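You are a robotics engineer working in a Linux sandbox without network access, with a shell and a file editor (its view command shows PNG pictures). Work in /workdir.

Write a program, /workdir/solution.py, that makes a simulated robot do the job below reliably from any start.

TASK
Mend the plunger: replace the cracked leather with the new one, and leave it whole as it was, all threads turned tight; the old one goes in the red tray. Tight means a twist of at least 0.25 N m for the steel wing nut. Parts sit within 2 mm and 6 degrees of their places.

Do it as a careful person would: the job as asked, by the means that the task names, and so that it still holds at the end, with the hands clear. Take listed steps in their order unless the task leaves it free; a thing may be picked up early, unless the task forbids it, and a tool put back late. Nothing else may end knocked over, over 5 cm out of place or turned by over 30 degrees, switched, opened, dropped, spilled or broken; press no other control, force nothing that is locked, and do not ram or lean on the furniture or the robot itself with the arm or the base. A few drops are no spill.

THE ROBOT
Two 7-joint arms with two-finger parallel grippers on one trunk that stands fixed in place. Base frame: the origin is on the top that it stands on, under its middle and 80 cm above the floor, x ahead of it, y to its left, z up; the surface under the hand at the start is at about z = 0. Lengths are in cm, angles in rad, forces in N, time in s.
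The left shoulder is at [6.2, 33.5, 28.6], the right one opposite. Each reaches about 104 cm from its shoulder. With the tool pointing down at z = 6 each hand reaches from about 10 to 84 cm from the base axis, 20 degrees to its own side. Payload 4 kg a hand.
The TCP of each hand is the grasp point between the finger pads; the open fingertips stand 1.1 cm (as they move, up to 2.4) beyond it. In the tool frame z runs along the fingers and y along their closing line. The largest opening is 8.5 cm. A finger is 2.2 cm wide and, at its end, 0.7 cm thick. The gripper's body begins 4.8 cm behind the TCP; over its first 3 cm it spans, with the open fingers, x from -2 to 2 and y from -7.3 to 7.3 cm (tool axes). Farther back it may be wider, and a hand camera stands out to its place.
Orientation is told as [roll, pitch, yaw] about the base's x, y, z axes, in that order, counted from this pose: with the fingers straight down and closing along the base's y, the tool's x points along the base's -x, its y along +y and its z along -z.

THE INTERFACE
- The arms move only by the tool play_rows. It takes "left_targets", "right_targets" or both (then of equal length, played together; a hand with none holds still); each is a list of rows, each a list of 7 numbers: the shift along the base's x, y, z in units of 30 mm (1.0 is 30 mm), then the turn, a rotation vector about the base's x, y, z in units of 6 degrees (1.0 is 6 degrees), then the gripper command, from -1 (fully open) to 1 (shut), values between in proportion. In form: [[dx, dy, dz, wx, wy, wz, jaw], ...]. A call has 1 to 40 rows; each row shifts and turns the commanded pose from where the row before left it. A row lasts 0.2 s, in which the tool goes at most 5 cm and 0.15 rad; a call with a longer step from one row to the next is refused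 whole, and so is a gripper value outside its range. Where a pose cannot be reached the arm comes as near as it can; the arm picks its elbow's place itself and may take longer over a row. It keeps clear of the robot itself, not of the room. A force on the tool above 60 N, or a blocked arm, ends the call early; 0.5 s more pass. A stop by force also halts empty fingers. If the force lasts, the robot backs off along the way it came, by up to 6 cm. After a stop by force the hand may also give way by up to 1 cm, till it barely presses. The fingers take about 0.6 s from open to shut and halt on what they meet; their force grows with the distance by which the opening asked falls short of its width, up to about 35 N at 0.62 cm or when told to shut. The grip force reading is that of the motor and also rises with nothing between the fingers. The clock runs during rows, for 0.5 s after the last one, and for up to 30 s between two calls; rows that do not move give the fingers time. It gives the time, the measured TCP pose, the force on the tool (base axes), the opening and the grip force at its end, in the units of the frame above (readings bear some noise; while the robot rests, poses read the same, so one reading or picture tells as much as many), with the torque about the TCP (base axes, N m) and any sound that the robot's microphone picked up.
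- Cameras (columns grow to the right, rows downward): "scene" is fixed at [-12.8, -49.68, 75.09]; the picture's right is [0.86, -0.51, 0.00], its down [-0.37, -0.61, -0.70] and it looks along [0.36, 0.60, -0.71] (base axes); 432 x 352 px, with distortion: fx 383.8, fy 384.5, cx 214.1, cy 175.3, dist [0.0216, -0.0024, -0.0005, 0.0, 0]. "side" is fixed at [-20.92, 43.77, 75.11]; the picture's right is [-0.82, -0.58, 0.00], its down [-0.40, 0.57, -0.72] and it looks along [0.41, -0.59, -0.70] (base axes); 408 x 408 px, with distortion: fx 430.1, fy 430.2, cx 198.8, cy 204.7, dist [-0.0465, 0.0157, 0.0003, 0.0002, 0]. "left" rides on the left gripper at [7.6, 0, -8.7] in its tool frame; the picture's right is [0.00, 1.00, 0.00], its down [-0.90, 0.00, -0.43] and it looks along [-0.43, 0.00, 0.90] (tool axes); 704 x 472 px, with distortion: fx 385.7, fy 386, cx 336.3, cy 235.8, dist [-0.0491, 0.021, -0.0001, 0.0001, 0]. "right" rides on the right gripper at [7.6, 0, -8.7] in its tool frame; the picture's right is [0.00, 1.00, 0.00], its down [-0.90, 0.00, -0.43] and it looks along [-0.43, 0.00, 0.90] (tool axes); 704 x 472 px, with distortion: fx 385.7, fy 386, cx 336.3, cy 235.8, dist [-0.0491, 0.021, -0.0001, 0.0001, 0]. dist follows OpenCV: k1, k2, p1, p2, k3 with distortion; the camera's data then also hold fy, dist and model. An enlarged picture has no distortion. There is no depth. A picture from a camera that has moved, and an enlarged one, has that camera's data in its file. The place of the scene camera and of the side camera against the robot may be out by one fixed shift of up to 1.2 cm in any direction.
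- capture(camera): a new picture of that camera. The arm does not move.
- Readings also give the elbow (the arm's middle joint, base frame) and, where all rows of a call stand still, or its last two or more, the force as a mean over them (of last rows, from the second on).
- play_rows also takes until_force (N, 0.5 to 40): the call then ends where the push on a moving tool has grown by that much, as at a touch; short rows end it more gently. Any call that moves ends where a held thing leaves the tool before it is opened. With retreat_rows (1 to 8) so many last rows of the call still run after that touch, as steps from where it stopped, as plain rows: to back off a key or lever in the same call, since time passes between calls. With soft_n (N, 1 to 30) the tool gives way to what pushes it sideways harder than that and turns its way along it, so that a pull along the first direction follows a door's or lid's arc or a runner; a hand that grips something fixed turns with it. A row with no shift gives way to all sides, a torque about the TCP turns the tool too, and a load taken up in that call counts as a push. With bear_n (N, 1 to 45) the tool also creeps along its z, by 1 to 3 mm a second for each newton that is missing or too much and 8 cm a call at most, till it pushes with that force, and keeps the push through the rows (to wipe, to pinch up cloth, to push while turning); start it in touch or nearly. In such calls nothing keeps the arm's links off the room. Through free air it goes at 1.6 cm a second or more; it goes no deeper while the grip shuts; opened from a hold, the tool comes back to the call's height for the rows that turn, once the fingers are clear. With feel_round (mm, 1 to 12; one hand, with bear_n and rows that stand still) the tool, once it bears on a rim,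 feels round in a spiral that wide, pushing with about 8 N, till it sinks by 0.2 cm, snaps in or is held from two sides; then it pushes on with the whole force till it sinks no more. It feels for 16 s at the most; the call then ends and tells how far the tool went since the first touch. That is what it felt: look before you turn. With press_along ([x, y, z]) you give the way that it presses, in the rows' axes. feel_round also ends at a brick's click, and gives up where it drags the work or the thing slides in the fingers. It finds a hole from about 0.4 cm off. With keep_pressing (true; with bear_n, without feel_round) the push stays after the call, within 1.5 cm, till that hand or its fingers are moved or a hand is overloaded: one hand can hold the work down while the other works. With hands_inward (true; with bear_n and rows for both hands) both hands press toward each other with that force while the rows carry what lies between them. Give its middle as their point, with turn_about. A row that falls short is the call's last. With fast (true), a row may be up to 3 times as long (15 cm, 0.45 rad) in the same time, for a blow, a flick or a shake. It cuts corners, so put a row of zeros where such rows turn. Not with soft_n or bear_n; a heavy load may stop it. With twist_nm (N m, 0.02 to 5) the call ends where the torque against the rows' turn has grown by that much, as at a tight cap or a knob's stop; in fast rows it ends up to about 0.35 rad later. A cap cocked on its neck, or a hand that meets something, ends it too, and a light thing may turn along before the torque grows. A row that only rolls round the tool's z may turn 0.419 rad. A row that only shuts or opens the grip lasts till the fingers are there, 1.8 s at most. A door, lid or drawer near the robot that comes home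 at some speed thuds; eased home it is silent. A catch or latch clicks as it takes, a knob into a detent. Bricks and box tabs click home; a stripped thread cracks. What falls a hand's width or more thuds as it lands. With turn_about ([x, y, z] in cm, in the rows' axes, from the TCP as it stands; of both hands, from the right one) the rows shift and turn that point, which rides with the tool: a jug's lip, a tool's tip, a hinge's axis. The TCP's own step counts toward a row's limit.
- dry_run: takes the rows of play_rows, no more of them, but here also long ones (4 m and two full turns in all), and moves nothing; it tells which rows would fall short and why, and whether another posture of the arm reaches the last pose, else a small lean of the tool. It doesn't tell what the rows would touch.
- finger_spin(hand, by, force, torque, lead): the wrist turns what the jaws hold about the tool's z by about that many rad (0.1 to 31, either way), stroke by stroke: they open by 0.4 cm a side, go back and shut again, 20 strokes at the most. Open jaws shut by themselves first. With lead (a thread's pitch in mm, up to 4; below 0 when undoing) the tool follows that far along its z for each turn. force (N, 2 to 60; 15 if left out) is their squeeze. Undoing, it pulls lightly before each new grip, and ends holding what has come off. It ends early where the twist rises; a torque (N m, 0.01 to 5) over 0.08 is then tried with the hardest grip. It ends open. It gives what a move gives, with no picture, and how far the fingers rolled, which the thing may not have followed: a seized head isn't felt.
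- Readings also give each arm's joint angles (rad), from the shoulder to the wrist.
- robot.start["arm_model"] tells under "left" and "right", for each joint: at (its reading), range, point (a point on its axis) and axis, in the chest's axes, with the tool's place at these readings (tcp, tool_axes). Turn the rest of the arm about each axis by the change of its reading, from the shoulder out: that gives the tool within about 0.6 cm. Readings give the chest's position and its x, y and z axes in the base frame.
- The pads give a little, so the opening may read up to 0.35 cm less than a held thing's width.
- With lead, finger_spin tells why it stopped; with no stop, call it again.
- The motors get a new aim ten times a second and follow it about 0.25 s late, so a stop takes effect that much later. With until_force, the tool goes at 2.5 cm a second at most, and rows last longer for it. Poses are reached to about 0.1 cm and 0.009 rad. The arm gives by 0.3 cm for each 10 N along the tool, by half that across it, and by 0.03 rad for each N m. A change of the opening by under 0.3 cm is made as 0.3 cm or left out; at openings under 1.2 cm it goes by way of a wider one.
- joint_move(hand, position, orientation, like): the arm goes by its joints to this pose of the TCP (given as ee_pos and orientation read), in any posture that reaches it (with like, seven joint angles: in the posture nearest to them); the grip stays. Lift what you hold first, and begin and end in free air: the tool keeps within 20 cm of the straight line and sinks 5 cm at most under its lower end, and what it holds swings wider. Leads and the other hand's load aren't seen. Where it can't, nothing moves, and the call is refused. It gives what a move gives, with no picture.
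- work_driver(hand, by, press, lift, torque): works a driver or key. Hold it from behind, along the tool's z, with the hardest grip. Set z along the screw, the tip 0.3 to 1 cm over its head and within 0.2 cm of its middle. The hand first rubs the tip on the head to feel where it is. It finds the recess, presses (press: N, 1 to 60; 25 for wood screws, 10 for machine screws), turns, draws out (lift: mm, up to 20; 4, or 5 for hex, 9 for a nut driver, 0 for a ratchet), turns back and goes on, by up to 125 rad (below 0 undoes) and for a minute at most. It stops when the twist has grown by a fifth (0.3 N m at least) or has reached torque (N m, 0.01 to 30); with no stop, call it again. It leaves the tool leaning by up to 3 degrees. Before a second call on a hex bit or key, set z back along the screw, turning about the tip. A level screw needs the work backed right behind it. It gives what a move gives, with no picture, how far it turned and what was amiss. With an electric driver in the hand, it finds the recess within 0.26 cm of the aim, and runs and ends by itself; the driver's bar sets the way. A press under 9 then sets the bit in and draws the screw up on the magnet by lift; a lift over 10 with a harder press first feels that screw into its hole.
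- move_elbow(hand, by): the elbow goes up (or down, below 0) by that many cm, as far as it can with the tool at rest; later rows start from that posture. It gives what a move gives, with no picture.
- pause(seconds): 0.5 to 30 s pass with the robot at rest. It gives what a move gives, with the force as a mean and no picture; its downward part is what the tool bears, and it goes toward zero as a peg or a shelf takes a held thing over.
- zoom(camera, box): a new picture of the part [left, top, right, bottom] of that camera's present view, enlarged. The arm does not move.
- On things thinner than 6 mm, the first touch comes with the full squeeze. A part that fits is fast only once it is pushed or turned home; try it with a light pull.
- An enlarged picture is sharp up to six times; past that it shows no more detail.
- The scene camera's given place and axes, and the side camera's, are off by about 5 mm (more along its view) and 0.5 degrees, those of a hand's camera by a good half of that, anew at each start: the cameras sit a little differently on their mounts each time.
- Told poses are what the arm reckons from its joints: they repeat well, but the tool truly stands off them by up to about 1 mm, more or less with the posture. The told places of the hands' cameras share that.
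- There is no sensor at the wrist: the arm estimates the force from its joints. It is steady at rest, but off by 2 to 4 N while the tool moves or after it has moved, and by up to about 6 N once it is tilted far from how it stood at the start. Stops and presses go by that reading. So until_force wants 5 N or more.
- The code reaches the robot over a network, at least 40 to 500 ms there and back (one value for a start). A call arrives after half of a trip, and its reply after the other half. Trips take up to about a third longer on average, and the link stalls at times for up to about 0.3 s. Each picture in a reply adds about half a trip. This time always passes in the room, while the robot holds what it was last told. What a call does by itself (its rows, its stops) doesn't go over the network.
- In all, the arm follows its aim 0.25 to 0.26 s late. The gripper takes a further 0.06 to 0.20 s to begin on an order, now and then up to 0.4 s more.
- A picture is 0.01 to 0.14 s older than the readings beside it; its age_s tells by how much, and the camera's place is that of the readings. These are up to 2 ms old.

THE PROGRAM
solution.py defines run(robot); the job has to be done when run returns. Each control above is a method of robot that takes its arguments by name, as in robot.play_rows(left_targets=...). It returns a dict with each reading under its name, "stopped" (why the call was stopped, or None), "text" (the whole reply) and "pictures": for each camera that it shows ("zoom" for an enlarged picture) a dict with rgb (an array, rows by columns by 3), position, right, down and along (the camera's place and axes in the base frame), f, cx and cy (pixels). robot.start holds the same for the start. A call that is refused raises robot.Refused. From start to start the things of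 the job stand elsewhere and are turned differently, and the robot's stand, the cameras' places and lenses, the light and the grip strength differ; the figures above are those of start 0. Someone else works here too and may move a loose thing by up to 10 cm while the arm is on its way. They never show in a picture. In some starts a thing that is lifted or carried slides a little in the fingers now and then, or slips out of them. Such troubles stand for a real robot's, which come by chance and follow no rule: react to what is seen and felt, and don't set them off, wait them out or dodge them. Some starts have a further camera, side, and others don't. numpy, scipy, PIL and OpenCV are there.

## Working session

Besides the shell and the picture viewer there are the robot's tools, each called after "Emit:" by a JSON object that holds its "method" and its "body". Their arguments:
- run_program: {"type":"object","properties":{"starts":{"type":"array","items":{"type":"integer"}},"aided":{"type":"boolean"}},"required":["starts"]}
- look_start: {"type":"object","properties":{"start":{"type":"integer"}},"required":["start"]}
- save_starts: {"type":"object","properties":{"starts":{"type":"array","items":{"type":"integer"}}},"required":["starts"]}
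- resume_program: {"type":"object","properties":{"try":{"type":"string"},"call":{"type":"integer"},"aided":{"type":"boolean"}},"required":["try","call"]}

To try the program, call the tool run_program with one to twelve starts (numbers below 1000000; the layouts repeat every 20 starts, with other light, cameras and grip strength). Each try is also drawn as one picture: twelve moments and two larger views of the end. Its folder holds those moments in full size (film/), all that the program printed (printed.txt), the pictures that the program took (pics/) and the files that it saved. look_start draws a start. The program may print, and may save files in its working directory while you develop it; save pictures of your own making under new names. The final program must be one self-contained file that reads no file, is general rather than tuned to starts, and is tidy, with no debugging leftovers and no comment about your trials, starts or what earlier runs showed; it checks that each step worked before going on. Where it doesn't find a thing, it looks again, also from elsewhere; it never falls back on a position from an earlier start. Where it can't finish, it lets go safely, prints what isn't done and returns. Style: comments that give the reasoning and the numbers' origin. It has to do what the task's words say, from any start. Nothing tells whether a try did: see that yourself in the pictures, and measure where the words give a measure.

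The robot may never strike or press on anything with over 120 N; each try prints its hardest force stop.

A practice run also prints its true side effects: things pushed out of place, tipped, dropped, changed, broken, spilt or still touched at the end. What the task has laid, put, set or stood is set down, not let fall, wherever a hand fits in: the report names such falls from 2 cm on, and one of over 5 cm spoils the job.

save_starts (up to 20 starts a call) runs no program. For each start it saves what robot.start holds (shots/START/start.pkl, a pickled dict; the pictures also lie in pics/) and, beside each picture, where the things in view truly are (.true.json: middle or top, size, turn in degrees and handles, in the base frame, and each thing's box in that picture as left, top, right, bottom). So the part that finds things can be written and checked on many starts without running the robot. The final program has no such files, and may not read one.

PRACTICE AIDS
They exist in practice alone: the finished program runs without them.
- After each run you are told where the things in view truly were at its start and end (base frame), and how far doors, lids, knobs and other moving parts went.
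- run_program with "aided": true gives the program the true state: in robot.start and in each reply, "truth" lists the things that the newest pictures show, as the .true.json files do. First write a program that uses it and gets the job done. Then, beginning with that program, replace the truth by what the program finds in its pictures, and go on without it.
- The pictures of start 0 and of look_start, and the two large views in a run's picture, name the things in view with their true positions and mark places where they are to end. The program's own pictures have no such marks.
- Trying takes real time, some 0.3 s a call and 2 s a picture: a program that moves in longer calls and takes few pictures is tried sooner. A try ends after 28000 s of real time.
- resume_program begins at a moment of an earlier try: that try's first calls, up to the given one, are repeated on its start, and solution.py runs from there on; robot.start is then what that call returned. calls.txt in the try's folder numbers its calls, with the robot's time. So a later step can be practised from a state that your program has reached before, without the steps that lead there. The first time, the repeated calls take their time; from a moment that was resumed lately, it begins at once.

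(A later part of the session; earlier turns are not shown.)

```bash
    def discard(self):
        """Sets the cracked leather in the middle of the tray, looking for the tray again on arrival."""
        for _ in range(3):
            tray = self.tray
            yaw, tilt = self.hover_over(tray.p + UP * TRAY_FLOOR, 6.6)
            self.find_tray()
            if apart(self.tray.p, tray.p) < 0.5 and apart(self.carried().middle, tray.p) < 1:
                return self.set_down(self.tray.p + UP * TRAY_FLOOR, yaw, tilt, 6.6)
        raise Trouble("the tray does not stay in one place")

    # ------------------------------------------------------------ onto the rod

    def aim_at_rod(self):
        """Brings the held part to 4.5 cm beside the rod's end, where the camera sees both, and
        measures that end.  The errors of arm and camera are then the same for part and rod."""
        obstacles, options = self.obstacles(but=self.held), []
        for yaw in YAWS:
            seated = self.placing(self.axis + UP * self.held.seat, yaw)
            beside = self.placing(self.axis + UP * (ROD_TOP + 2) + spin(yaw) @ [4.5, 0, 0], yaw)
            room = min(self.clearance(pose, self.grip.opening, obstacles)[0] for pose in (seated, beside))
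            if room > 0.5 and comfortable(seated) and comfortable(beside):
                options.append((abs(yaw - self.arm.aim.yaw) / 150 - min(room, 2.5), [beside, seated], yaw))
        way, _, yaw = self.choose(options, self.arm.asked)
        self.follow(way)
        expected = self.axis + UP * ROD_TOP
        view = self.arm.look(expected, 2.5)
        places = expected + grid(around(0.3, 0.03), around(0.3, 0.03), [0])
        found = fit(view, search(view, ROD_END, places, [np.eye(3)], 0.03)[0], (0.05, 0.05, 0), 0)
        # Glare may drown the brass end; the axis as measured at the outset is good to about 1 mm.
        return (found.p if found.score > 0.35 else expected), yaw

    def thread_on(self, end, yaw):
        """Gets the held part's hole over the rod's end.  Play and chamfer forgive about 1.3 mm;
        after a miss it is measured again and tried a little to one side after another."""
        for offset in [(0, 0, 0)] * 2 + [spin(a) @ [0.13, 0, 0] for a in (0, 180, 90, 270)]:
            self.inspect_hand()
            self.move(self.placing(end + UP * 0.5, yaw), step=1.5)
            self.inspect_hand()
            self.move(self.placing(end + offset + UP * 0.25, yaw))
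            self.centre(end + offset, self.in_hand.p)
            self.move(self.arm.aim.up(-0.8), step=0.2, until_force=6)
            if self.inspect_hand().p[2] < ROD_TOP - 0.3:
                return
            self.move(self.arm.aim.up(1.0))
        raise Trouble(f"the {self.held.name} does not go over the rod")

    def mount(self):
        """Puts the held part on the rod and lowers it till it rests."""
        part = self.held
        if angle_between(self.in_hand.axis, -UP) > STEEPEST:
            return self.park()              # stand it up first
        self.thread_on(*self.aim_at_rod())
        rests = ROD_TOP - 0.5 if part is self.nut else part.seat + 0.25       # the nut stops on its thread
        for force in (6, 10, 14):
            self.move(self.arm.aim.up(part.seat - 0.4 - self.carried().p[2]), step=0.3, until_force=force)
            if self.inspect_hand().p[2] < rests:
                break
            # It binds: give way to the side force, at the arm's 0.15 cm for 10 N.
            self.move(self.arm.aim.at(self.arm.aim.p + 0.015 * self.arm.force * [1, 1, 0] + UP * 0.2))
        else:
            self.lift(ROD_TOP + 1.2)
            raise Trouble(f"the {part.name} binds on the rod")
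        self.release(self.grip.opening)
        part.place = self.inspect_rod(part)

    # ------------------------------------------------------------ the thread

    def reach_for_nut(self):
        """Brings the open fingers round the nut on the rod, square to its wings and 3 mm above its underside."""
        low, _ = self.stroke
        for _ in range(3):
            wings = bearing(self.nut.place.R[:, 0])
            self.go(Pose(self.axis + UP * (ROD_TOP + 5), low + (wings - low) % 180), NUT_HUB.opening)
            self.nut.place = self.inspect_rod(self.nut)
            if self.nut.place is None:
                raise Trouble("the wing nut is not on the rod")
            if abs(self.nut.place.R[:, 0] @ self.arm.pose.R[:, 1]) < 0.25:
                break
        grasp = self.arm.aim.level(self.nut.place.p[2] + 0.3 + fingertip(NUT_HUB.width))
        if self.move(grasp, step=0.5, until_force=8):
            raise Trouble("a finger met something on its way down to the wing nut")
        self.centre(self.axis)

    def unscrew(self):
        """Half a turn at a time; after each, a pull of 3.5 mm (about 10 N) tells whether it is free."""
        self.reach_for_nut()
        (low, high), pose, back = self.stroke, self.arm.aim, []
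        start = self.nut.place
        for _ in range(24):                 # twice what the 9 mm of thread need
            top = Pose(pose.p + UP * PITCH * (high - pose.yaw) / 360, high)
            self.move(*back, NUT_HUB.squeeze, top, top.up(0.35), step=0.2, rest=2)
            if self.arm.pose.p[2] - top.p[2] > 0.22 and self.arm.force[2] > -7:
                self.nut.place = Placed(NUT, [*start.p[:2], self.arm.pose.p[2] - 0.3 - fingertip(NUT_HUB.width)],
                                        spin(high))
                self.hold(self.nut, NUT_HUB)
                return self.lift(ROD_TOP + 1.2)
            pose = Pose(top.p, low)
            back = [top, NUT_HUB.opening, pose]
        self.nut.place = None
        self.move(NUT_HUB.opening)
        raise Trouble("the wing nut does not come off")

    def screw_down(self):
        """Turns the nut home.  At 45 degrees a second, the stop at the first rise of the twist comes
        soon enough; from there it goes in steps of 4 degrees (0.2 to 0.4 N m), reading the twist at rest."""
        self.reach_for_nut()
        (low, high), pose = self.stroke, self.arm.aim
        centre, lowest = pose.p, NUT_SEAT + 0.3 + fingertip(NUT_HUB.width)
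        self.move(NUT_HUB.squeeze)
        turned = careful = 0
        while self.arm.twist < TIGHT:
            if turned > 24 * 180:
                raise Trouble("the wing nut does not draw tight")
            if self.arm.aim.yaw < low + 2:
                self.move(NUT_HUB.opening, Pose(centre, high), NUT_HUB.squeeze)
            yaw = max(low, self.arm.aim.yaw - (4 if careful else 180))
            turned += self.arm.aim.yaw - yaw
            centre = np.r_[centre[:2], max(lowest, pose.p[2] - PITCH * turned / 360)]
            stopped = self.move(Pose(centre, yaw), roll=9, **({"rest": 1} if careful else {"twist_nm": 0.3}))
            # The wings have up to 70 degrees of play between the fingers.
            careful = 18 if stopped or self.arm.twist > 0.3 else max(0, careful - 1)
        twist = self.arm.twist
        self.move(NUT_HUB.opening, self.arm.aim.level(ROD_TOP + 5), step=1.5)
        self.nut.place = self.inspect_rod(self.nut)
        return twist

    # ------------------------------------------------------------ the steps

    def is_parked(self, part):
        return apart(part.place.middle, self.axis) > 6 and not self.is_in_tray(part)

    def is_in_tray(self, part):
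        inside = np.abs((part.place.points - self.tray.p) @ self.tray.R)
        return (inside.max(0) < [5.5, 5.0, 7.0]).all()

    def is_discarded(self, part):
        return self.is_in_tray(part) and not part.fell

    def is_mounted(self, part):
        rests = ROD_TOP - 0.4 if part is self.nut else part.seat + 0.2
        return self.on_rod(part) and part.place.p[2] < rests and part.place.tilt < 6 and not part.fell

    def recover(self):
        """Gets the hand up into free air after a trouble, so that it can look and start again."""
        for _ in range(2):
            try:
                return self.move(self.arm.aim.level(max(self.arm.aim.p[2], 17)), step=1.5)
            except Trouble as why:
                print(f"Trouble: {why}")

    def bring(self, part, put, done):
        """Finds, takes and puts the part, until a look shows that it is where it belongs."""
        for _ in range(10):
            try:
                if self.held is None:
                    if part.place is None:
                        self.find(part)
                    if done(part):
                        return
                    self.unscrew() if part is self.nut and self.on_rod(part) else self.take(part)
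                put()
            except Trouble as why:
                print(f"Trouble: {why}")
                self.recover()
        raise GiveUp(f"the {part.name} could not be brought to its place")

    def fasten(self):
        for _ in range(4):
            self.bring(self.nut, self.mount, self.is_mounted)
            try:
                twist = self.screw_down()
                if self.nut.place and self.nut.place.p[2] < NUT_SEAT + 0.15:
                    return print(f"The wing nut is seated and was turned with {twist:.2f} N m.")
                self.nut.fell = self.nut.place is not None      # tight too soon: take it off and start it anew
            except Trouble as why:
                print(f"Trouble: {why}")
                self.nut.place = None
                self.arm.move(NUT_HUB.opening)
                self.recover()
        raise GiveUp("the wing nut could not be tightened")

    def prepare(self):
        """The left hand makes room.  Everything is found before anything is taken apart."""
        left = Arm(self.robot, "left")
        left.move(left.aim.level(max(left.aim.p[2], HIGH)), Pose([36, 42, HIGH], 45))
        self.move(0.0, self.arm.aim.level(max(self.arm.aim.p[2], HIGH)), Pose([24, -10, HIGH], -120), OVERLOOKS[0])
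        self.survey()
        self.find_plunger()
        self.go(OVERLOOKS[0], 0.0)
        self.find_tray()
        self.find(self.new)

    def check_tray(self):
        """Withdraws to an overlook and makes sure that the cracked leather still lies in the tray."""
        self.go(OVERLOOKS[0], 0.0)
        self.find_tray()
        self.old.place = self.inspect(self.old, self.old.place)
        self.bring(self.old, self.discard, self.is_discarded)
        self.go(OVERLOOKS[0], 0.0)

    def let_go(self):
        """Leaves things safe: what is held is set down, and the hand rises."""
        try:
            if self.held:
                self.park()
        except (Trouble, GiveUp):
            if self.held:
                self.arm.move(self.arm.aim.up(-self.carried().bottom), step=0.4, until_force=6)
                self.arm.move(self.grip.opening)
        self.held = None
        self.recover()


def run(robot):
    job = Job(robot)
    steps = [("find the things", job.prepare),
             ("take off the wing nut", lambda: job.bring(job.nut, job.park, job.is_parked)),
             ("take off the spreader", lambda: job.bring(job.spreader, job.park, job.is_parked)),
             ("put the cracked leather in the tray", lambda: job.bring(job.old, job.discard, job.is_discarded)),
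             ("put on the new leather", lambda: job.bring(job.new, job.mount, job.is_mounted)),
             ("put on the spreader", lambda: job.bring(job.spreader, job.mount, job.is_mounted)),
             ("put on the wing nut and tighten it", job.fasten),
             ("check the tray and withdraw", job.check_tray)]
    for index, (_, step) in enumerate(steps):
        try:
            step()
        except (Trouble, GiveUp) as why:
            job.let_go()
            print(f"Stopped: {why}. Not done: " + "; ".join(name for name, _ in steps[index:]) + ".")
            return
    print("The plunger is mended and the cracked leather lies in the red tray.")
E
cat > dev/tail.py <<'E'


# ======== development harness (not part of the final program)
import pickle as _pk, io as _io, builtins as _bi, traceback as _tb, time as _tm, sys as _sys
_OUT=_io.StringIO(); _VIEWS=[]; _CALLS=[]
np.set_printoptions(precision=2,suppress=True,linewidth=200)
def _log(*a): _bi.print(*a,file=_OUT)
def print(*a): _log('##',*a); _bi.print(*a)
class _Proxy:
    def __init__(s,robot,replay=None):
        s.r=robot; s.Refused=robot.Refused; s.replay=list(replay or []); s.start=s.replay.pop(0)[2] if replay else robot.start; s.truth=None; _CALLS.append(('start',{},s.start))
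    def __getattr__(s,name):
        def call(**k):
            if s.replay:
                n,k0,r=s.replay.pop(0)
                if n!=name or repr(k0)!=repr(k): _log('REPLAY DIFFERS',len(_CALLS),n,name)
            else: r=getattr(s.r,name)(**k)
            _CALLS.append((name,k,r)); c=len(_CALLS)-1
            if name=='play_rows' and 'right_targets' in k:
                o={a:b for a,b in k.items() if 'targets' not in a}
                _log(f"{c:3d} t{r['t']} {_who()} n{len(k['right_targets'])} p{r['right_ee_pos']} o{np.degrees(r['right_orientation']).round(0)} F{r['right_force']} Tz{r['right_wrist_torque'][2]} w{r['right_opening']} g{r['right_gripper_force']}",o or '',(r['stopped'] or '')[:70],[l for l in r['text'].split('\n') if l.startswith('heard')] or '')
            if name=='dry_run' and 'every row' not in r['text']: _log(c,'dry',r['text'][:200].replace('\n',' | '))
            if name=='zoom': s.truth=r.get('truth')
            return r
        return call
def _who():
    f=_sys._getframe(2); names=[]
    while f:
        if f.f_code.co_name in vars(Job) and f.f_code.co_name not in('move','bring','follow'): names.append(f.f_code.co_name)
        f=f.f_back
    return '<'.join(names[:2])
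def _true(job,part):
    for t in job.robot.truth or []:
        if part.name.split()[0] in t['name'] and part.name.split()[-1] in t['name']: return f"TRUE {t['centre']} yaw {t['yaw']} tilt {t['tilt']}"
    return ''
def _desc(f): return 'None' if f is None else f"mid{f.middle} tilt {f.tilt:.1f} yaw {bearing(f.R[:,0]):.0f} score {f.score:.2f}"
def _wrap(name,post):
    old=getattr(Job,name)
    def new(self,*a,**k):
        r=old(self,*a,**k); post(self,r,*a); return r
    setattr(Job,name,new)
_wrap('inspect',lambda j,r,part,*a:_log(len(_CALLS)-1,'   inspect',part.name,_desc(r),'best %.2f'%max(_FITS[-2:]),_true(j,part)))
_wrap('inspect_rod',lambda j,r,part:_log(len(_CALLS)-1,'   inspect_rod',part.name,_desc(r),'best %.2f'%_FITS[-1],_true(j,part)))
_wrap('inspect_hand',lambda j,r:_log(len(_CALLS)-1,'   in hand',j.held.name,_desc(r),'tool',j.in_hand.middle,'skew %.1f'%angle_between(j.in_hand.axis,-UP),_true(j,j.held)))
_wrap('find_plunger',lambda j,r:_log('   plunger',j.axis,j.arm.mount[:3],np.degrees(j.arm.mount[3:]),j.stroke))
_wrap('find_tray',lambda j,r:_log('   tray',_desc(j.tray)))
_wrap('aim_at_rod',lambda j,r:_log('   rod end',r[0],r[0]-j.axis,'yaw',r[1],'score %.2f'%_FITS[-1]))
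_FITS=[]; _fit=fit
def fit(*a,**k):
    r=_fit(*a,**k); _FITS.append(r.score); return r
_run=run
def run(robot):
    replay=None
    #REPLAY
    p=_Proxy(robot,replay)
    try: _run(p)
    except Exception: print(_tb.format_exc())
    finally:
        open('steps.txt','w').write(_OUT.getvalue())
        for n,k,r in _CALLS:
            for pic in (r.get('pictures') or {}).values():
                if pic['rgb'].ndim==3: pic['rgb']=cv2.imencode('.png',pic['rgb'])[1].ravel()
        _pk.dump(_CALLS,open('calls.pkl','wb'))
E
cat > dev/build.py <<'E'
"""python dev/build.py [final | dev [extra.py] [run N]]"""
import sys
s=''.join(open(f'/workdir/dev/{n}.py').read() for n in('p1_geometry','p2_things','p3_vision','p4_arm','p5_job'))
a=sys.argv[1:]
if a[0]=='dev':
    t=open('/workdir/dev/tail.py').read(); a=a[1:]
    if a and a[0].endswith('.py'): t+=open(a.pop(0)).read()
    if a: t=t.replace('#REPLAY',f"replay=_pk.load(open('/workdir/runs/{a[0]}/calls.pkl','rb'))[:{int(a[1])+1}]\n    for _,_,r in replay:\n        for pic in (r.get('pictures') or {{}}).values(): pic['rgb']=cv2.imdecode(pic['rgb'],1)")
    s+=t
open('/workdir/solution.py','w').write(s)
E
python dev/build.py dev && python -c "import solution" && wc solution.py; python -m pyflakes solution.py 2>&1 | head
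```

```text
 1305  8354 69268 solution.py
python3.13: No module named pyflakes
```

```bash
cd /workdir && ls && wc -l dev/*.py && cat dev/p1_geometry.py dev/p2_things.py
```

```text
dev
pics
runs
shots
solution.py
start0
   197 dev/aided.py
   208 dev/aided2.py
    68 dev/base.py
    10 dev/build.py
    22 dev/dims.py
    38 dev/dims2.py
    81 dev/lib0.py
    13 dev/mont.py
   112 dev/p1_geometry.py
   141 dev/p2_things.py
   188 dev/p3_vision.py
   153 dev/p4_arm.py
   648 dev/p5_job.py
    39 dev/t1.py
    31 dev/t2.py
    13 dev/t3.py
    63 dev/tail.py
    10 dev/tri.py
    80 dev/vis0.py
  2115 total
"""Mend the plunger: wing nut off, spreader off, cracked leather into the red tray,
new leather on, spreader on, wing nut on and tight.

The right hand does the work and its camera does all the looking.  Every part is round, so
each is found by laying a model of its circles over the edges in a picture.  Lengths are in
cm, in the base frame; yaw, pitch and tilt are in degrees.  The parts' sizes were measured
in close pictures; where the things stand is found anew by looking.
"""
from collections import namedtuple

import cv2
import numpy as np
from scipy.spatial.transform import Rotation

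UP = np.array([0., 0., 1.])
FINGERS_DOWN = np.diag([-1., 1., -1.])      # the tool's axes at orientation [0, 0, 0]


class Trouble(Exception):
    """A step did not go as planned; it may be tried again after a new look."""


class GiveUp(Exception):
    """The job cannot be finished."""


# ---------------------------------------------------------------- geometry

def turn(rotvec):
    return Rotation.from_rotvec(rotvec).as_matrix()


def spin(degrees):
    return turn(UP * np.radians(degrees))


def swing(a, b):
    """The shortest rotation vector that takes unit vector a to b."""
    normal = np.cross(a, b)
    sine = np.linalg.norm(normal)
    return normal * np.arctan2(sine, a @ b) / sine if sine > 1e-9 else np.zeros(3)


def angle_between(a, b):
    return np.degrees(np.arccos(np.clip(a @ b, -1, 1)))


def bearing(vector):
    return np.degrees(np.arctan2(vector[1], vector[0]))


def apart(a, b):
    """Distance as seen from above."""
    return np.linalg.norm((np.asarray(a) - b)[..., :2], axis=-1)


def grid(xs, ys, zs):
    return np.stack(np.meshgrid(xs, ys, zs, indexing="ij"), -1).reshape(-1, 3)


def around(reach, step):
    """Offsets from -reach to reach, with 0 among them."""
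    count = int(round(reach / step))
    return np.arange(-count, count + 1) * step


def fingertip(opening):
    """How far the fingertips stand beyond the TCP.  They ride on 5.7 cm links, which gives
    the stated 1.1 cm when open and 2.4 cm when shut."""
    return np.sqrt(5.715 ** 2 - (opening / 2 - 0.56) ** 2) - 3.28


class Pose:
    """A tool pose: turned by yaw about the vertical, then leant by a level rotation vector.
    Yaw is not wrapped, so it also tells which way round the wrist has to go."""

    def __init__(self, p, yaw, lean=(0, 0, 0)):
        self.p, self.yaw, self.lean = np.array(p, float), float(yaw), np.array(lean, float)
        self.R = turn(self.lean) @ spin(yaw) @ FINGERS_DOWN

    @staticmethod
    def from_axes(p, R, near_yaw):
        lean = swing(-UP, R[:, 2])
        yaw = bearing((turn(-lean) @ R @ FINGERS_DOWN)[:, 0])
        return Pose(p, near_yaw + (yaw - near_yaw + 180) % 360 - 180, lean)

    @staticmethod
    def pitched(p, yaw, pitch):
        """Leant about the jaws' closing line, which stays level."""
        return Pose(p, yaw, spin(yaw) @ [0, np.radians(pitch), 0])

    def at(self, p):
        return Pose(p, self.yaw, self.lean)

    def up(self, rise):
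        return self.at(self.p + UP * rise)

    def level(self, z):
        return self.up(z - self.p[2])

    def toward(self, other, share):
        return Pose(self.p + share * (other.p - self.p), self.yaw + share * (other.yaw - self.yaw),
                    self.lean + share * (other.lean - self.lean))

    def steps_to(self, other, step=3.0, roll=22.0):
        """Poses a row apart.  A row may turn 0.15 rad (8 degrees are used), or 0.419 rad
        where it only rolls round the tool's z."""
        way = np.linalg.norm(other.p - self.p)
        swept = abs(other.yaw - self.yaw) + np.degrees(np.linalg.norm(other.lean - self.lean))
        rolls = way < 0.2 and max(np.linalg.norm(self.lean), np.linalg.norm(other.lean)) < 0.002
        count = int(np.ceil(max(way / step, swept / (roll if rolls else min(roll, 8)), 0.5) - 1e-6))
        return [self.toward(other, (i + 1) / count) for i in range(count)]


# ---------------------------------------------------------------- the things

class Shape:
    """A thing's sharp edges (points with tangents) and the solids that may hide them.
    Its origin is the middle of its underside and z is its axis.

    circles: (radius, z); lines: lists of corners; rings: (inner radius, outer radius,
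    bottom, top); wing: the convex outline (radius, z) of two wings along x."""

    WING_FACE = 0.185                       # half a wing's thickness

    def __init__(self, circles=(), lines=(), rings=(), wing=None):
        self.rings, self.wing = rings, None if wing is None else np.array(wing)
        lines, points, tangents = list(lines), [], []
        if wing is not None:
            lines += [[(side * r, face * self.WING_FACE, z) for r, z in wing]
                      for side in (1, -1) for face in (1, -1)]
        for radius, z in circles:
            a = np.linspace(0, 2 * np.pi, int(24 + 14 * radius), endpoint=False)
            points.append(np.c_[radius * np.cos(a), radius * np.sin(a), np.full_like(a, z)])
            tangents.append(np.c_[-np.sin(a), np.cos(a), np.zeros_like(a)])
        for corners in map(np.array, lines):
            for a, b in zip(corners, corners[1:]):
                length = np.linalg.norm(b - a)
                count = int(np.ceil(length / 0.3))
                points.append(a + np.outer((np.arange(count) + 0.5) / count, b - a))
                tangents.append(np.tile((b - a) / length, (count, 1)))
        self.points, self.tangents = np.vstack(points), np.vstack(tangents)
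        self.middle = UP * (self.points[:, 2].min() + self.points[:, 2].max()) / 2
        self.size = np.linalg.norm(self.points - self.middle, axis=1).max()

    def inside(self, q):
        """Solids count 0.3 mm smaller than they are, so that they don't hide their own edges."""
        radius, z = np.hypot(q[..., 0], q[..., 1]), q[..., 2]
        hit = np.zeros(z.shape, bool)
        for inner, outer, bottom, top in self.rings:
            hit |= ((radius > inner + 0.03) | (inner == 0)) & (radius < outer - 0.03) \
                & (z > bottom + 0.03) & (z < top - 0.03)
        if self.wing is not None:
            in_wing = np.abs(q[..., 1]) < self.WING_FACE - 0.03
            for (r0, z0), (r1, z1) in zip(self.wing, np.roll(self.wing, -1, axis=0)):
                in_wing &= (z1 - z0) * (np.abs(q[..., 0]) - r0) - (r1 - r0) * (z - z0) > 0.03
            hit |= in_wing
        return hit


class Placed:
    """A shape at a place, with the share of its edges that a picture bore out."""

    def __init__(self, shape, p, R=np.eye(3), score=0.0):
        self.shape, self.p, self.R, self.score = shape, np.array(p, float), R, score
        self.axis = R[:, 2]
        self.tilt = angle_between(self.axis, UP)
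        self.middle = self.p + R @ shape.middle
        self.points = self.p + shape.points @ R.T
        self.tangents = shape.tangents @ R.T
        self.bottom = self.points[:, 2].min()

    def hides(self, eye, points):
        """Which of the points it hides from the eye; each line of sight is walked in 1 mm steps."""
        way = (eye - points) / np.linalg.norm(eye - points, axis=-1, keepdims=True)
        nearest = ((self.middle - points) * way).sum(-1)
        close = np.linalg.norm(points + nearest[..., None] * way - self.middle, axis=-1) < self.shape.size
        walk = nearest[close][:, None] + around(self.shape.size, 0.1)
        q = (points[close][:, None] + walk[..., None] * way[close][:, None] - self.p) @ self.R
        hidden = np.zeros(close.shape, bool)
        hidden[close] = (self.shape.inside(q) & (walk > 0.03)).any(1)
        return hidden


LEATHER = Shape(circles=[(0.575, 0.4), (2.675, 1.7), (2.855, 1.7), (2.48, 0.6), (2.84, 0.6),
                         (0.575, 0.0), (2.55, 0.0)],
                rings=[(0.575, 2.6, 0.0, 0.4), (2.48, 2.84, 0.3, 0.6), (2.66, 2.85, 0.6, 1.7)])
SPREADER = Shape(circles=[(0.55, 3.0), (1.3, 3.0), (1.3, 1.03), (2.39, 0.8), (2.39, 0.35),
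                          (0.55, 0.0), (2.1, 0.0)],
                 rings=[(0.55, 1.3, 0.0, 3.0), (0.55, 2.39, 0.3, 0.8), (0.55, 2.1, 0.0, 0.8)])
NUT = Shape(circles=[(0.53, 1.29), (0.955, 1.29), (0.53, 0.0), (1.0, 0.0)],
            rings=[(0.53, 1.0, 0.0, 1.2), (0.53, 0.955, 1.1, 1.29)],
            wing=[(0.82, 1.29), (1.52, 2.35), (2.05, 2.28), (2.29, 1.63), (1.89, 0.71), (1.01, 0.35)])

ROD_TOP = 11.2
LEATHER_SEAT, SPREADER_SEAT, NUT_SEAT = 6.2, 6.6, 9.6     # undersides, when assembled
PITCH = 0.15                                              # of the right-hand thread
ROD_END = Shape(circles=[(0.4, 0.0), (0.5, -0.1)], rings=[(0, 0.5, -0.2, -0.1), (0, 0.4, -0.2, 0.0)])
ROD = Shape(circles=[(0.4, ROD_TOP), (2.5, LEATHER_SEAT)],
            rings=[(0, 0.5, 6.0, ROD_TOP), (0, 2.5, 5.5, LEATHER_SEAT)])
# The assembled plunger from above: leather's rim, spreader's disc and hub, nut's top face.
PLUNGER = Shape(circles=[(2.855, 7.9), (2.675, 7.9), (2.39, 7.4), (1.3, 7.63), (1.3, 9.6),
                         (0.955, 10.89), (0.53, 10.89), (0.4, ROD_TOP)],
                rings=[(2.66, 2.85, 6.2, 7.9), (0, 2.39, 6.2, 7.4), (0, 1.3, 7.0, 9.6),
                       (0, 0.955, 9.0, 10.89), (0, 0.42, 9.0, ROD_TOP)])
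# All that the plunger may cover in a picture, with some margin.
PLUNGER_BULK = Shape(circles=[(3.3, 0.0), (3.3, 12.3)], rings=[(0, 3.3, 0.0, 12.3)])
# The tray's rim is 11 x 10 cm with corners rounded by 1 cm.
TRAY_FLOOR, TRAY_RIM = 0.4, 1.8
TRAY = Shape(lines=[[(-4.5, s * 4.95, 1.65), (4.5, s * 4.95, 1.65)] for s in (1, -1)]
             + [[(s * 5.45, -4.0, 1.65), (s * 5.45, 4.0, 1.65)] for s in (1, -1)])

# A way to hold a part: its width there, the height on its axis at which the pads meet it, how
# far the fingertips reach past that, the height that they must stay above, and the openings
# to come in with and to ask for.
Grip = namedtuple("Grip", "width height depth shoulder opening squeeze")

# The pads' friction on the nut carries only about 0.3 N m.  Held across its hub, the wings
# come up against the fingers' edges, which carry well over 1 N m.  Opened to 5.6 cm, the
# fingers clear the 4.6 cm wings all round.
NUT_HUB = Grip(2.0, 0.8, 0.5, None, 5.6, 0.0)
NUT_WING_TIPS = Grip(4.6, 1.5, 0.7, None, 6.2, 0.0)
SPREADER_HUB = Grip(2.6, 2.3, 0.8, 1.05, 4.5, 0.0)
SPREADER_DISC = Grip(4.8, 0.55, 0.6, None, 6.4, 0.0)
# Asked for 4.8 cm, the jaws hold a leather with about 14 N and press it only slightly oval.
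LEATHER_WALL = Grip(5.7, 1.15, 0.7, None, 7.0, 4.8)


class Part:
    """A loose part, and what is known of it.  rests: the turns, as (tilt about x, tilt about y),
    in which it may come to lie after a fall."""

    def __init__(self, name, shape, seat, grips, rests, tan=None):
        self.name, self.shape, self.seat, self.grips, self.tan = name, shape, seat, grips, tan
        self.rests = [turn(np.radians([x, y, 0])) for x, y in rests]
        self.place = None           # where it was last seen; None while held or lost
        self.fell = False           # it came to that place by a fall, not by being set down

    def turns(self, rest, reach=180):
        """The turns about the vertical that make it look different in that rest."""
        if self.shape.wing is None and abs(rest[2, 2]) > 0.99:
            return [rest]
        reach = min(reach, 90) if abs(rest[2, 2]) > 0.99 else reach
        return [spin(yaw) @ rest for yaw in around(reach, 7.5)]

    def has_its_colour(self, view, place):
        """Only colour tells the two leathers apart: red over blue is about 0.8 (as a log) on
        the new one and 0.1 on the cracked one."""
        if self.tan is None:
            return True
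        wall = place.p + (self.shape.points * [0.8, 0.8, 0] + UP * 0.6) @ place.R.T
        hue = view.hue(wall[view.sees(wall)])
        return (np.median(hue[:, 0] - hue[:, 1]) > 0.45) == self.tan
```

```bash
cd /workdir && cat dev/p3_vision.py dev/p4_arm.py
```

```text
# ---------------------------------------------------------------- pictures

def sample(image, pixels):
    """Bilinear lookup at any array of pixels; zero outside.  remap wants them as a 2-D block."""
    flat = pixels.reshape(-1, 2).astype(np.float32)
    block = np.pad(flat, ((0, 1024 - len(flat) % 1024), (0, 0))).reshape(-1, 1024, 2)
    values = cv2.remap(image, block, None, cv2.INTER_LINEAR).reshape(-1, *image.shape[2:])
    return values[:len(flat)].reshape(*pixels.shape[:-1], *image.shape[2:])


def edge_map(rgb):
    """Thin colour edges, as vectors at twice their direction's angle (so that the side that
    is lighter doesn't matter).  Their length saturates at 1 a few times above the picture's
    own grain: tan leather on wood then counts as much as brass on black, in any light."""
    lab = cv2.cvtColor(cv2.GaussianBlur(rgb.astype(np.float32) / 255, (0, 0), 1.0), cv2.COLOR_RGB2Lab)
    dv, du = np.gradient(lab, axis=(0, 1))
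    cosine, sine = (du * du - dv * dv).sum(2), 2 * (du * dv).sum(2)
    strength, double = np.sqrt(np.hypot(cosine, sine)), np.arctan2(sine, cosine)
    height, width = strength.shape
    pixels = np.dstack(np.meshgrid(np.arange(width), np.arange(height)))
    across = np.dstack([np.cos(double / 2), np.sin(double / 2)])
    ahead, behind = sample(strength, pixels + across), sample(strength, pixels - across)
    grain = np.median(strength)
    crest = (strength > ahead) & (strength >= behind) & (strength > 1.5 * grain)
    peak, ahead, behind, double = strength[crest], ahead[crest], behind[crest], double[crest]
    # A parabola through the three values gives the crest between the pixels.
    exact = pixels[crest] + across[crest] * (0.5 * (ahead - behind) / (2 * peak - ahead - behind))[:, None]
    vectors = np.c_[np.cos(double), np.sin(double)] * (peak ** 2 / (peak ** 2 + (3 * grain) ** 2))[:, None]
    edges = np.zeros((height, width, 2), np.float32)
    for corner in np.ndindex(2, 2):
        cell = np.floor(exact).astype(int) + corner
        share = (1 - np.abs(exact - cell)).prod(1)
        np.add.at(edges, (cell[:, 1].clip(0, height - 1), cell[:, 0].clip(0, width - 1)),
                  vectors * share[:, None])
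    return edges


class View:
    """An undistorted picture of the hand's camera, with the tool's pose at that moment."""

    def __init__(self, picture, tool, opening, mount):
        self.rgb, self.tool, self.opening = picture["rgb"], tool, opening
        self.f, self.centre = picture["f"], np.array([picture["cx"], picture["cy"]])
        self.told_eye = np.array(picture["position"], float)
        self.told_axes = np.array([picture["right"], picture["down"], picture["along"]], float).T
        self.edges, self.blurred = edge_map(self.rgb), {}
        self.set_mount(mount)

    def set_mount(self, mount):
        """mount: the camera's shift and turn from its told place, in the tool's axes."""
        self.eye = self.told_eye + self.tool.R @ mount[:3]
        self.axes = turn(self.tool.R @ mount[3:]) @ self.told_axes

    def project(self, points):
        q = (points - self.eye) @ self.axes
        return self.centre + self.f * q[..., :2] / np.maximum(q[..., 2:], 0.1)

    def scale(self, point):
        """Pixels to the cm at that point."""
        return self.f / np.linalg.norm(point - self.eye)

    def outline(self, points, tangents):
        """Pixels of edge points and the edges' normals there."""
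        pixels = self.project(points)
        along = self.project(points + 0.01 * tangents) - pixels
        along /= np.linalg.norm(along, axis=-1, keepdims=True) + 1e-12
        return pixels, along[..., ::-1] * [-1, 1]

    def support(self, pixels, normals, blur):
        """1 on a clear edge of that direction, falling off over blur pixels; 0 on average in clutter."""
        if blur not in self.blurred:
            self.blurred[blur] = cv2.GaussianBlur(self.edges, (0, 0), blur) * np.float32(2.507 * blur)
        found = sample(self.blurred[blur], pixels)
        nu, nv = normals[..., 0], normals[..., 1]
        return np.minimum(found[..., 0] * (nu * nu - nv * nv) + found[..., 1] * 2 * nu * nv, 1.2)

    def sees(self, points, others=()):
        """Which points lie in the picture, hidden neither by a finger nor by the other things."""
        pixels = self.project(points)
        seen = ((pixels > 2) & (pixels < np.array(self.rgb.shape[1::-1]) - 3)).all(-1)
        eye, sight = (self.eye - self.tool.p) @ self.tool.R, (points - self.eye) @ self.tool.R
        for x in np.linspace(-1.15, 1.15, 7):       # slices through the 2.2 cm wide fingers
            share = (x - eye[0]) / np.minimum(sight[..., 0], -1e-6)
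            outward = np.abs(eye[1] + share * sight[..., 1]) - self.opening / 2
            back = fingertip(self.opening) - eye[2] - share * sight[..., 2]
            # A finger is 0.7 cm thick at its end, and its links spread out from there.
            seen &= ~((share < 1) & (back > -0.1) & (outward > 0) & (outward < 0.85 + 0.55 * back))
        for other in others:
            seen &= ~other.hides(self.eye, points)
        return seen

    def hue(self, points):
        """log(red / green) and log(blue / green), which shade and exposure hardly change."""
        smooth = cv2.GaussianBlur(self.rgb.astype(np.float32), (0, 0), 1.5)
        logs = np.log(sample(smooth, self.project(points)) + 10)
        return logs[..., [0, 2]] - logs[..., 1:2]


def search(view, shape, places, turns, step, others=(), count=1):
    """The best matches, 2 cm apart at least, of a shape over all places (a grid of that step)
    and turns.  Edges are blurred by half a step, so that none falls between two places."""
    centre = places.mean(0)
    blur = round(max(1.0, 0.5 * step * view.scale(centre)), 1)
    best, best_turn = np.full(len(places), -1.0), np.zeros(len(places), int)
    for index, R in enumerate(turns):
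        model = Placed(shape, centre, R)
        shown = np.flatnonzero(~np.any([t.hides(view.eye, model.points) for t in (model, *others)], 0))
        shown = shown[::1 + len(shown) // 120]
        for start in range(0, len(places) if len(shown) else 0, 4000):
            batch = slice(start, start + 4000)
            points = (places[batch, None] - centre + model.points[shown]).astype(np.float32)
            scores = view.support(*view.outline(points, model.tangents[shown]), blur).mean(1)
            best_turn[batch][scores > best[batch]] = index
            best[batch] = np.maximum(best[batch], scores)
    matches = []
    while len(matches) < count and (best.max() > 0 or not matches):
        i = best.argmax()
        matches.append(Placed(shape, places[i], turns[best_turn[i]], best[i]))
        best[apart(places, places[i]) < 2] = -1
    return matches


def pull_to_edges(outlines, slack, blurs):
    """Gauss-Newton on the edge support.  outlines(x) gives (view, pixels, normals) for each
    view; x starts at zero and is held there by priors as wide as slack.  Returns x and the
    mean support."""
    x, prior = np.zeros(len(slack)), np.asarray(slack, float) ** -2
    for blur in blurs:
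        for _ in range(5):
            now = outlines(x)
            slopes = np.array([np.concatenate([((moved[1] - pixels) * normals).sum(1) / 1e-4
                                               for (_, pixels, normals), moved in zip(now, outlines(x + nudge))])
                               for nudge in 1e-4 * np.eye(len(x))])
            behind, weight, ahead = (np.concatenate([view.support(pixels + side * normals, normals, blur).clip(0)
                                                     for view, pixels, normals in now]) for side in (-0.5, 0, 0.5))
            # Neighbouring points share their errors, so four of them count as one.
            x += np.linalg.solve((slopes * weight) @ slopes.T / (4 * blur ** 2) + np.diag(prior),
                                 slopes @ (ahead - behind) / 4 - prior * x)
    return x, weight.mean()


def fit(view, guess, shift, tilt, twist=0.0, others=(), squash=0.0):
    """Refines a guess that is right to about 1.5 mm.  shift (cm along x, y, z), tilt and twist
    (degrees) say how far it may be out; squash, how oval the jaws may have pressed it."""
    shown = view.sees(guess.points, (guess, *others))
    if shown.sum() < 20:
        return Placed(guess.shape, guess.p, guess.R)
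    arms, tangents = guess.points[shown] - guess.middle, guess.tangents[shown]
    closing = view.tool.R[:, 1]
    crosswise = np.cross(closing, guess.axis)

    def outlines(x):
        change = turn(guess.R @ x[3:6]) @ (np.eye(3) - x[6] * np.outer(closing, closing)
                                           + x[7] * np.outer(crosswise, crosswise))
        return [(view, *view.outline(guess.middle + x[:3] + arms @ change.T, tangents @ change.T))]

    slack = np.r_[shift, np.radians([tilt, tilt, twist]), squash, squash / 4] + 1e-5
    scale = view.scale(guess.middle)
    x, score = pull_to_edges(outlines, slack, [round(max(1.0, cm * scale), 1) for cm in (0.07, 0.04, 0.022)])
    R = turn(guess.R @ x[3:6]) @ guess.R
    return Placed(guess.shape, guess.middle + x[:3] - R @ guess.shape.middle, R, score)


def calibrate(views, rough):
    """The plunger's axis and the camera's true mount, from views with the hand turned to
    several sides: an error in the mount turns with the hand, while the plunger stays."""
    places = rough + grid(around(1.4, 0.1), around(1.4, 0.1), [0])
    apparent = np.concatenate([search(view, PLUNGER, places, [np.eye(3)], 0.1)[0].p[:2] for view in views])
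    system = np.vstack([np.c_[np.eye(2), -view.tool.R[:2, :2]] for view in views])
    first = np.linalg.lstsq(system, apparent, rcond=None)[0]
    start = np.r_[first, 0, 0, 0, 0]
    plunger = Placed(PLUNGER, [*first[:2], 0])
    shown = []
    for view in views:
        view.set_mount(start[2:])
        shown.append(view.sees(plunger.points, [plunger]))

    def outlines(x):
        for view in views:
            view.set_mount(start[2:] + x[2:])
        return [(view, *view.outline(plunger.points[s] + [*x[:2], 0], plunger.tangents[s]))
                for view, s in zip(views, shown)]

    # The mount is out by about 3 mm and 0.3 degrees, says the robot's description.
    x, score = pull_to_edges(outlines, [0.3, 0.3, 0.3, 0.3, 0.4, 0.005, 0.005, 0.005], (8, 6, 4, 3, 2, 1.5))
    return plunger.p + [*x[:2], 0], start[2:] + x[2:], score


# ---------------------------------------------------------------- the bench and the arm

class Bench:
    """The top seen from above, in 2.5 mm cells, each with the hue that it last showed."""

    STEP = 0.25
    XS, YS = np.arange(-8, 36, STEP), np.arange(-42, 42, STEP)

    def __init__(self):
        self.cells = grid(self.XS, self.YS, [0]).reshape(len(self.XS), len(self.YS), 3)
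        self.hue = np.full((len(self.XS), len(self.YS), 2), np.nan)
        self.wood = None

    def update(self, view, others):
        seen = view.sees(self.cells, others)
        self.hue[seen] = cv2.medianBlur(view.hue(self.cells)[..., [0, 1, 1]].copy(), 3)[seen][:, :2]
        if self.wood is None:
            self.wood = np.median(self.hue[seen], axis=0)       # most of the first view is wood
        # Wood strays by 0.1 at most from its hue, but a lamp's sheen pales it by up to 40 %.
        pale = np.clip(self.hue @ self.wood / (self.wood @ self.wood), 0.6, 1.0)
        self.bare = np.linalg.norm(self.hue - pale[..., None] * self.wood, axis=-1) < 0.17
        self.red = self.hue[..., 0] - self.wood[0] > 0.4
        self.green = self.hue[..., 0] - self.wood[0] < -0.55
        self.clutter = ~(self.bare | self.red | self.green | np.isnan(self.hue[..., 0]))

    def distance_to(self, mask):
        """For each cell, how far the nearest cell of the mask is."""
        return np.minimum(cv2.distanceTransform((~mask).astype(np.uint8), cv2.DIST_L2, 5) * self.STEP, 50)

    def look_up(self, table, points):
        i = np.rint((points[..., 0] - self.XS[0]) / self.STEP).astype(int).clip(0, len(self.XS) - 1)
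        j = np.rint((points[..., 1] - self.YS[0]) / self.STEP).astype(int).clip(0, len(self.YS) - 1)
        return table[i, j]


SHOULDER = np.array([6.2, -33.5, 28.6])
# The robot's own post, its foot and the two arms' columns, as (x, y, radius, top).
ROBOT = [(0, 0, 1.7, 200), (0, 0, 5.0, 9), (6.2, -33.5, 4.8, 36), (6.2, 33.5, 4.8, 36)]


def hand_balls(opening):
    """Balls (x, y, z, radius, in the tool's axes) that enclose fingers, links, camera and wrist."""
    tip, half = fingertip(opening), opening / 2
    balls = [(0, 0, -8.5, 4.0), (-4.5, 0, -7, 3.0), (7.8, 0, -9.8, 2.8)]
    balls += [(0, 0, z, 4.7) for z in (-13, -18, -23, -27, -31)]
    for side in (1, -1):
        balls += [(x, side * (half + 0.35), tip - 0.5, 0.5) for x in (-0.6, 0.6)]
        balls += [(0, side * (half + 0.6), tip - 2.3, 1.2), (0, side * (half + 0.9), tip - 4.6, 1.5),
                  (0, side * (half / 2 + 3.1), -5.8, 2.1), (5.5, side * 2.3, -14, 2.5)]
    return np.array(balls)


def comfortable(pose):
    """The elbow folds no further than to bring the wrist, 31 cm behind the TCP, within about
    25 cm of the shoulder; and the last joint rolls some 146 degrees either way from its middle."""
    wrist = pose.p - 31 * pose.R[:, 2] - SHOULDER
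    return np.linalg.norm(wrist) > 25.5 and abs(pose.yaw - (bearing(wrist) - 155)) <= 146


class Arm:
    """Moves one hand to absolute poses.  Rows count from the commanded pose, which the robot
    does not tell, so it is kept here as aim."""

    def __init__(self, robot, side):
        self.robot, self.side = robot, side
        self.aim = Pose([0, 0, 0], 0)
        self.read(robot.start)
        self.aim, self.asked = self.pose, self.opening
        self.mount = np.zeros(6)
        picture = robot.start["pictures"][side]
        self.frame = np.array(picture["rgb"].shape[1::-1])
        self.f, self.centre = picture["f"], np.array([picture["cx"], picture["cy"]])
        self.eye = (picture["position"] - self.pose.p) @ self.pose.R
        self.axes = self.pose.R.T @ np.array([picture["right"], picture["down"], picture["along"]]).T

    def read(self, reply):
        R = Rotation.from_euler("xyz", reply[self.side + "_orientation"]).as_matrix() @ FINGERS_DOWN
        self.pose = Pose.from_axes(reply[self.side + "_ee_pos"], R, self.aim.yaw)
        self.opening = reply[self.side + "_opening"]
        self.force = np.array(reply[self.side + "_force"])
        self.twist = reply[self.side + "_wrist_torque"][2]

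    def rows(self, path):
        """Rows for (pose, opening) pairs, and the pose at which they end.  Shifts are given in
        whole 0.1 mm and turns in whole mrad, as finer ones get lost; the rest is carried over."""
        p, R, rows = self.aim.p, self.aim.R, []
        for pose, opening in path:
            shift = np.round(pose.p - p, 2)
            rotvec = np.round(Rotation.from_matrix(pose.R @ R.T).as_rotvec(), 3)
            p, R = p + shift, turn(rotvec) @ R
            rows.append(np.r_[shift / 3, np.degrees(rotvec) / 6, np.clip(1 - opening / 4.25, -1, 1)].tolist())
        return {self.side + "_targets": rows}, Pose.from_axes(p, R, path[-1][0].yaw)

    def move(self, *way, step=3.0, roll=22.0, rest=0, **options):
        """Goes through poses and openings (plain numbers) in turn; returns why it was stopped, if it was."""
        path, pose, opening = [], self.aim, self.asked
        for goal in way:
            if isinstance(goal, Pose):
                path += [(between, opening) for between in pose.steps_to(goal, step, roll)]
                pose = goal
            else:
                opening = goal
                path.append((pose, opening))
        path += [(pose, opening)] * rest
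        for first in range(0, len(path), 40):
            piece, start = path[first:first + 40], self.aim
            rows, end = self.rows(piece)
            try:
                reply = self.robot.play_rows(**rows, **options)
            except self.robot.Refused as why:
                raise Trouble(f"a move was refused ({why})") from why
            self.aim, self.asked = end, piece[-1][1]
            self.read(reply)
            if reply["stopped"]:
                # The reply says whether the command now lies on the rows' line or at the measured pose.
                line = end.p - start.p
                if "line" in reply["stopped"] and np.linalg.norm(line) > 0.3:
                    self.aim = start.toward(end, (self.pose.p - start.p) @ line / (line @ line))
                else:
                    nearest = min((pose for pose, _ in piece), key=lambda pose: np.linalg.norm(
                        pose.p - self.pose.p) + np.linalg.norm(pose.R - self.pose.R))
                    self.aim = self.pose = Pose.from_axes(self.pose.p, self.pose.R, nearest.yaw)
                return reply["stopped"]
        return None

    def miss(self):
        """How far the hand is off its aim, in cm; a turn counts as at 10 cm from the TCP."""
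        return np.linalg.norm(self.pose.p - self.aim.p) + 7 * np.linalg.norm(self.pose.R - self.aim.R)

    def can_reach(self, way):
        path, pose = [], self.aim
        for goal in way:
            path += [(between, self.asked) for between in
                     (pose.toward(goal, share) for share in (0.25, 0.5, 0.75, 1.0))]
            pose = goal
        try:
            return "every row is in reach" in self.robot.dry_run(**self.rows(path)[0])["text"]
        except self.robot.Refused:
            return False

    def look(self, point=None, radius=None):
        """The whole view, or that much round a point, enlarged.  Either comes without distortion."""
        middle, half = self.frame / 2, self.frame / 2
        if point is not None:
            q = ((point - self.pose.p) @ self.pose.R - self.eye) @ self.axes
            depth = max(q[2], 1.0)
            half = half * np.clip(self.f * radius / depth / half[1], 1 / 6, 1)    # sharp up to six times
            middle = np.clip(self.centre + self.f * q[:2] / depth, half, self.frame - half)
        reply = self.robot.zoom(camera=self.side, box=[int(x) for x in (*(middle - half), *(middle + half))])
        self.read(reply)
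        return View(reply["pictures"]["zoom"], self.pose, self.opening, self.mount)
```

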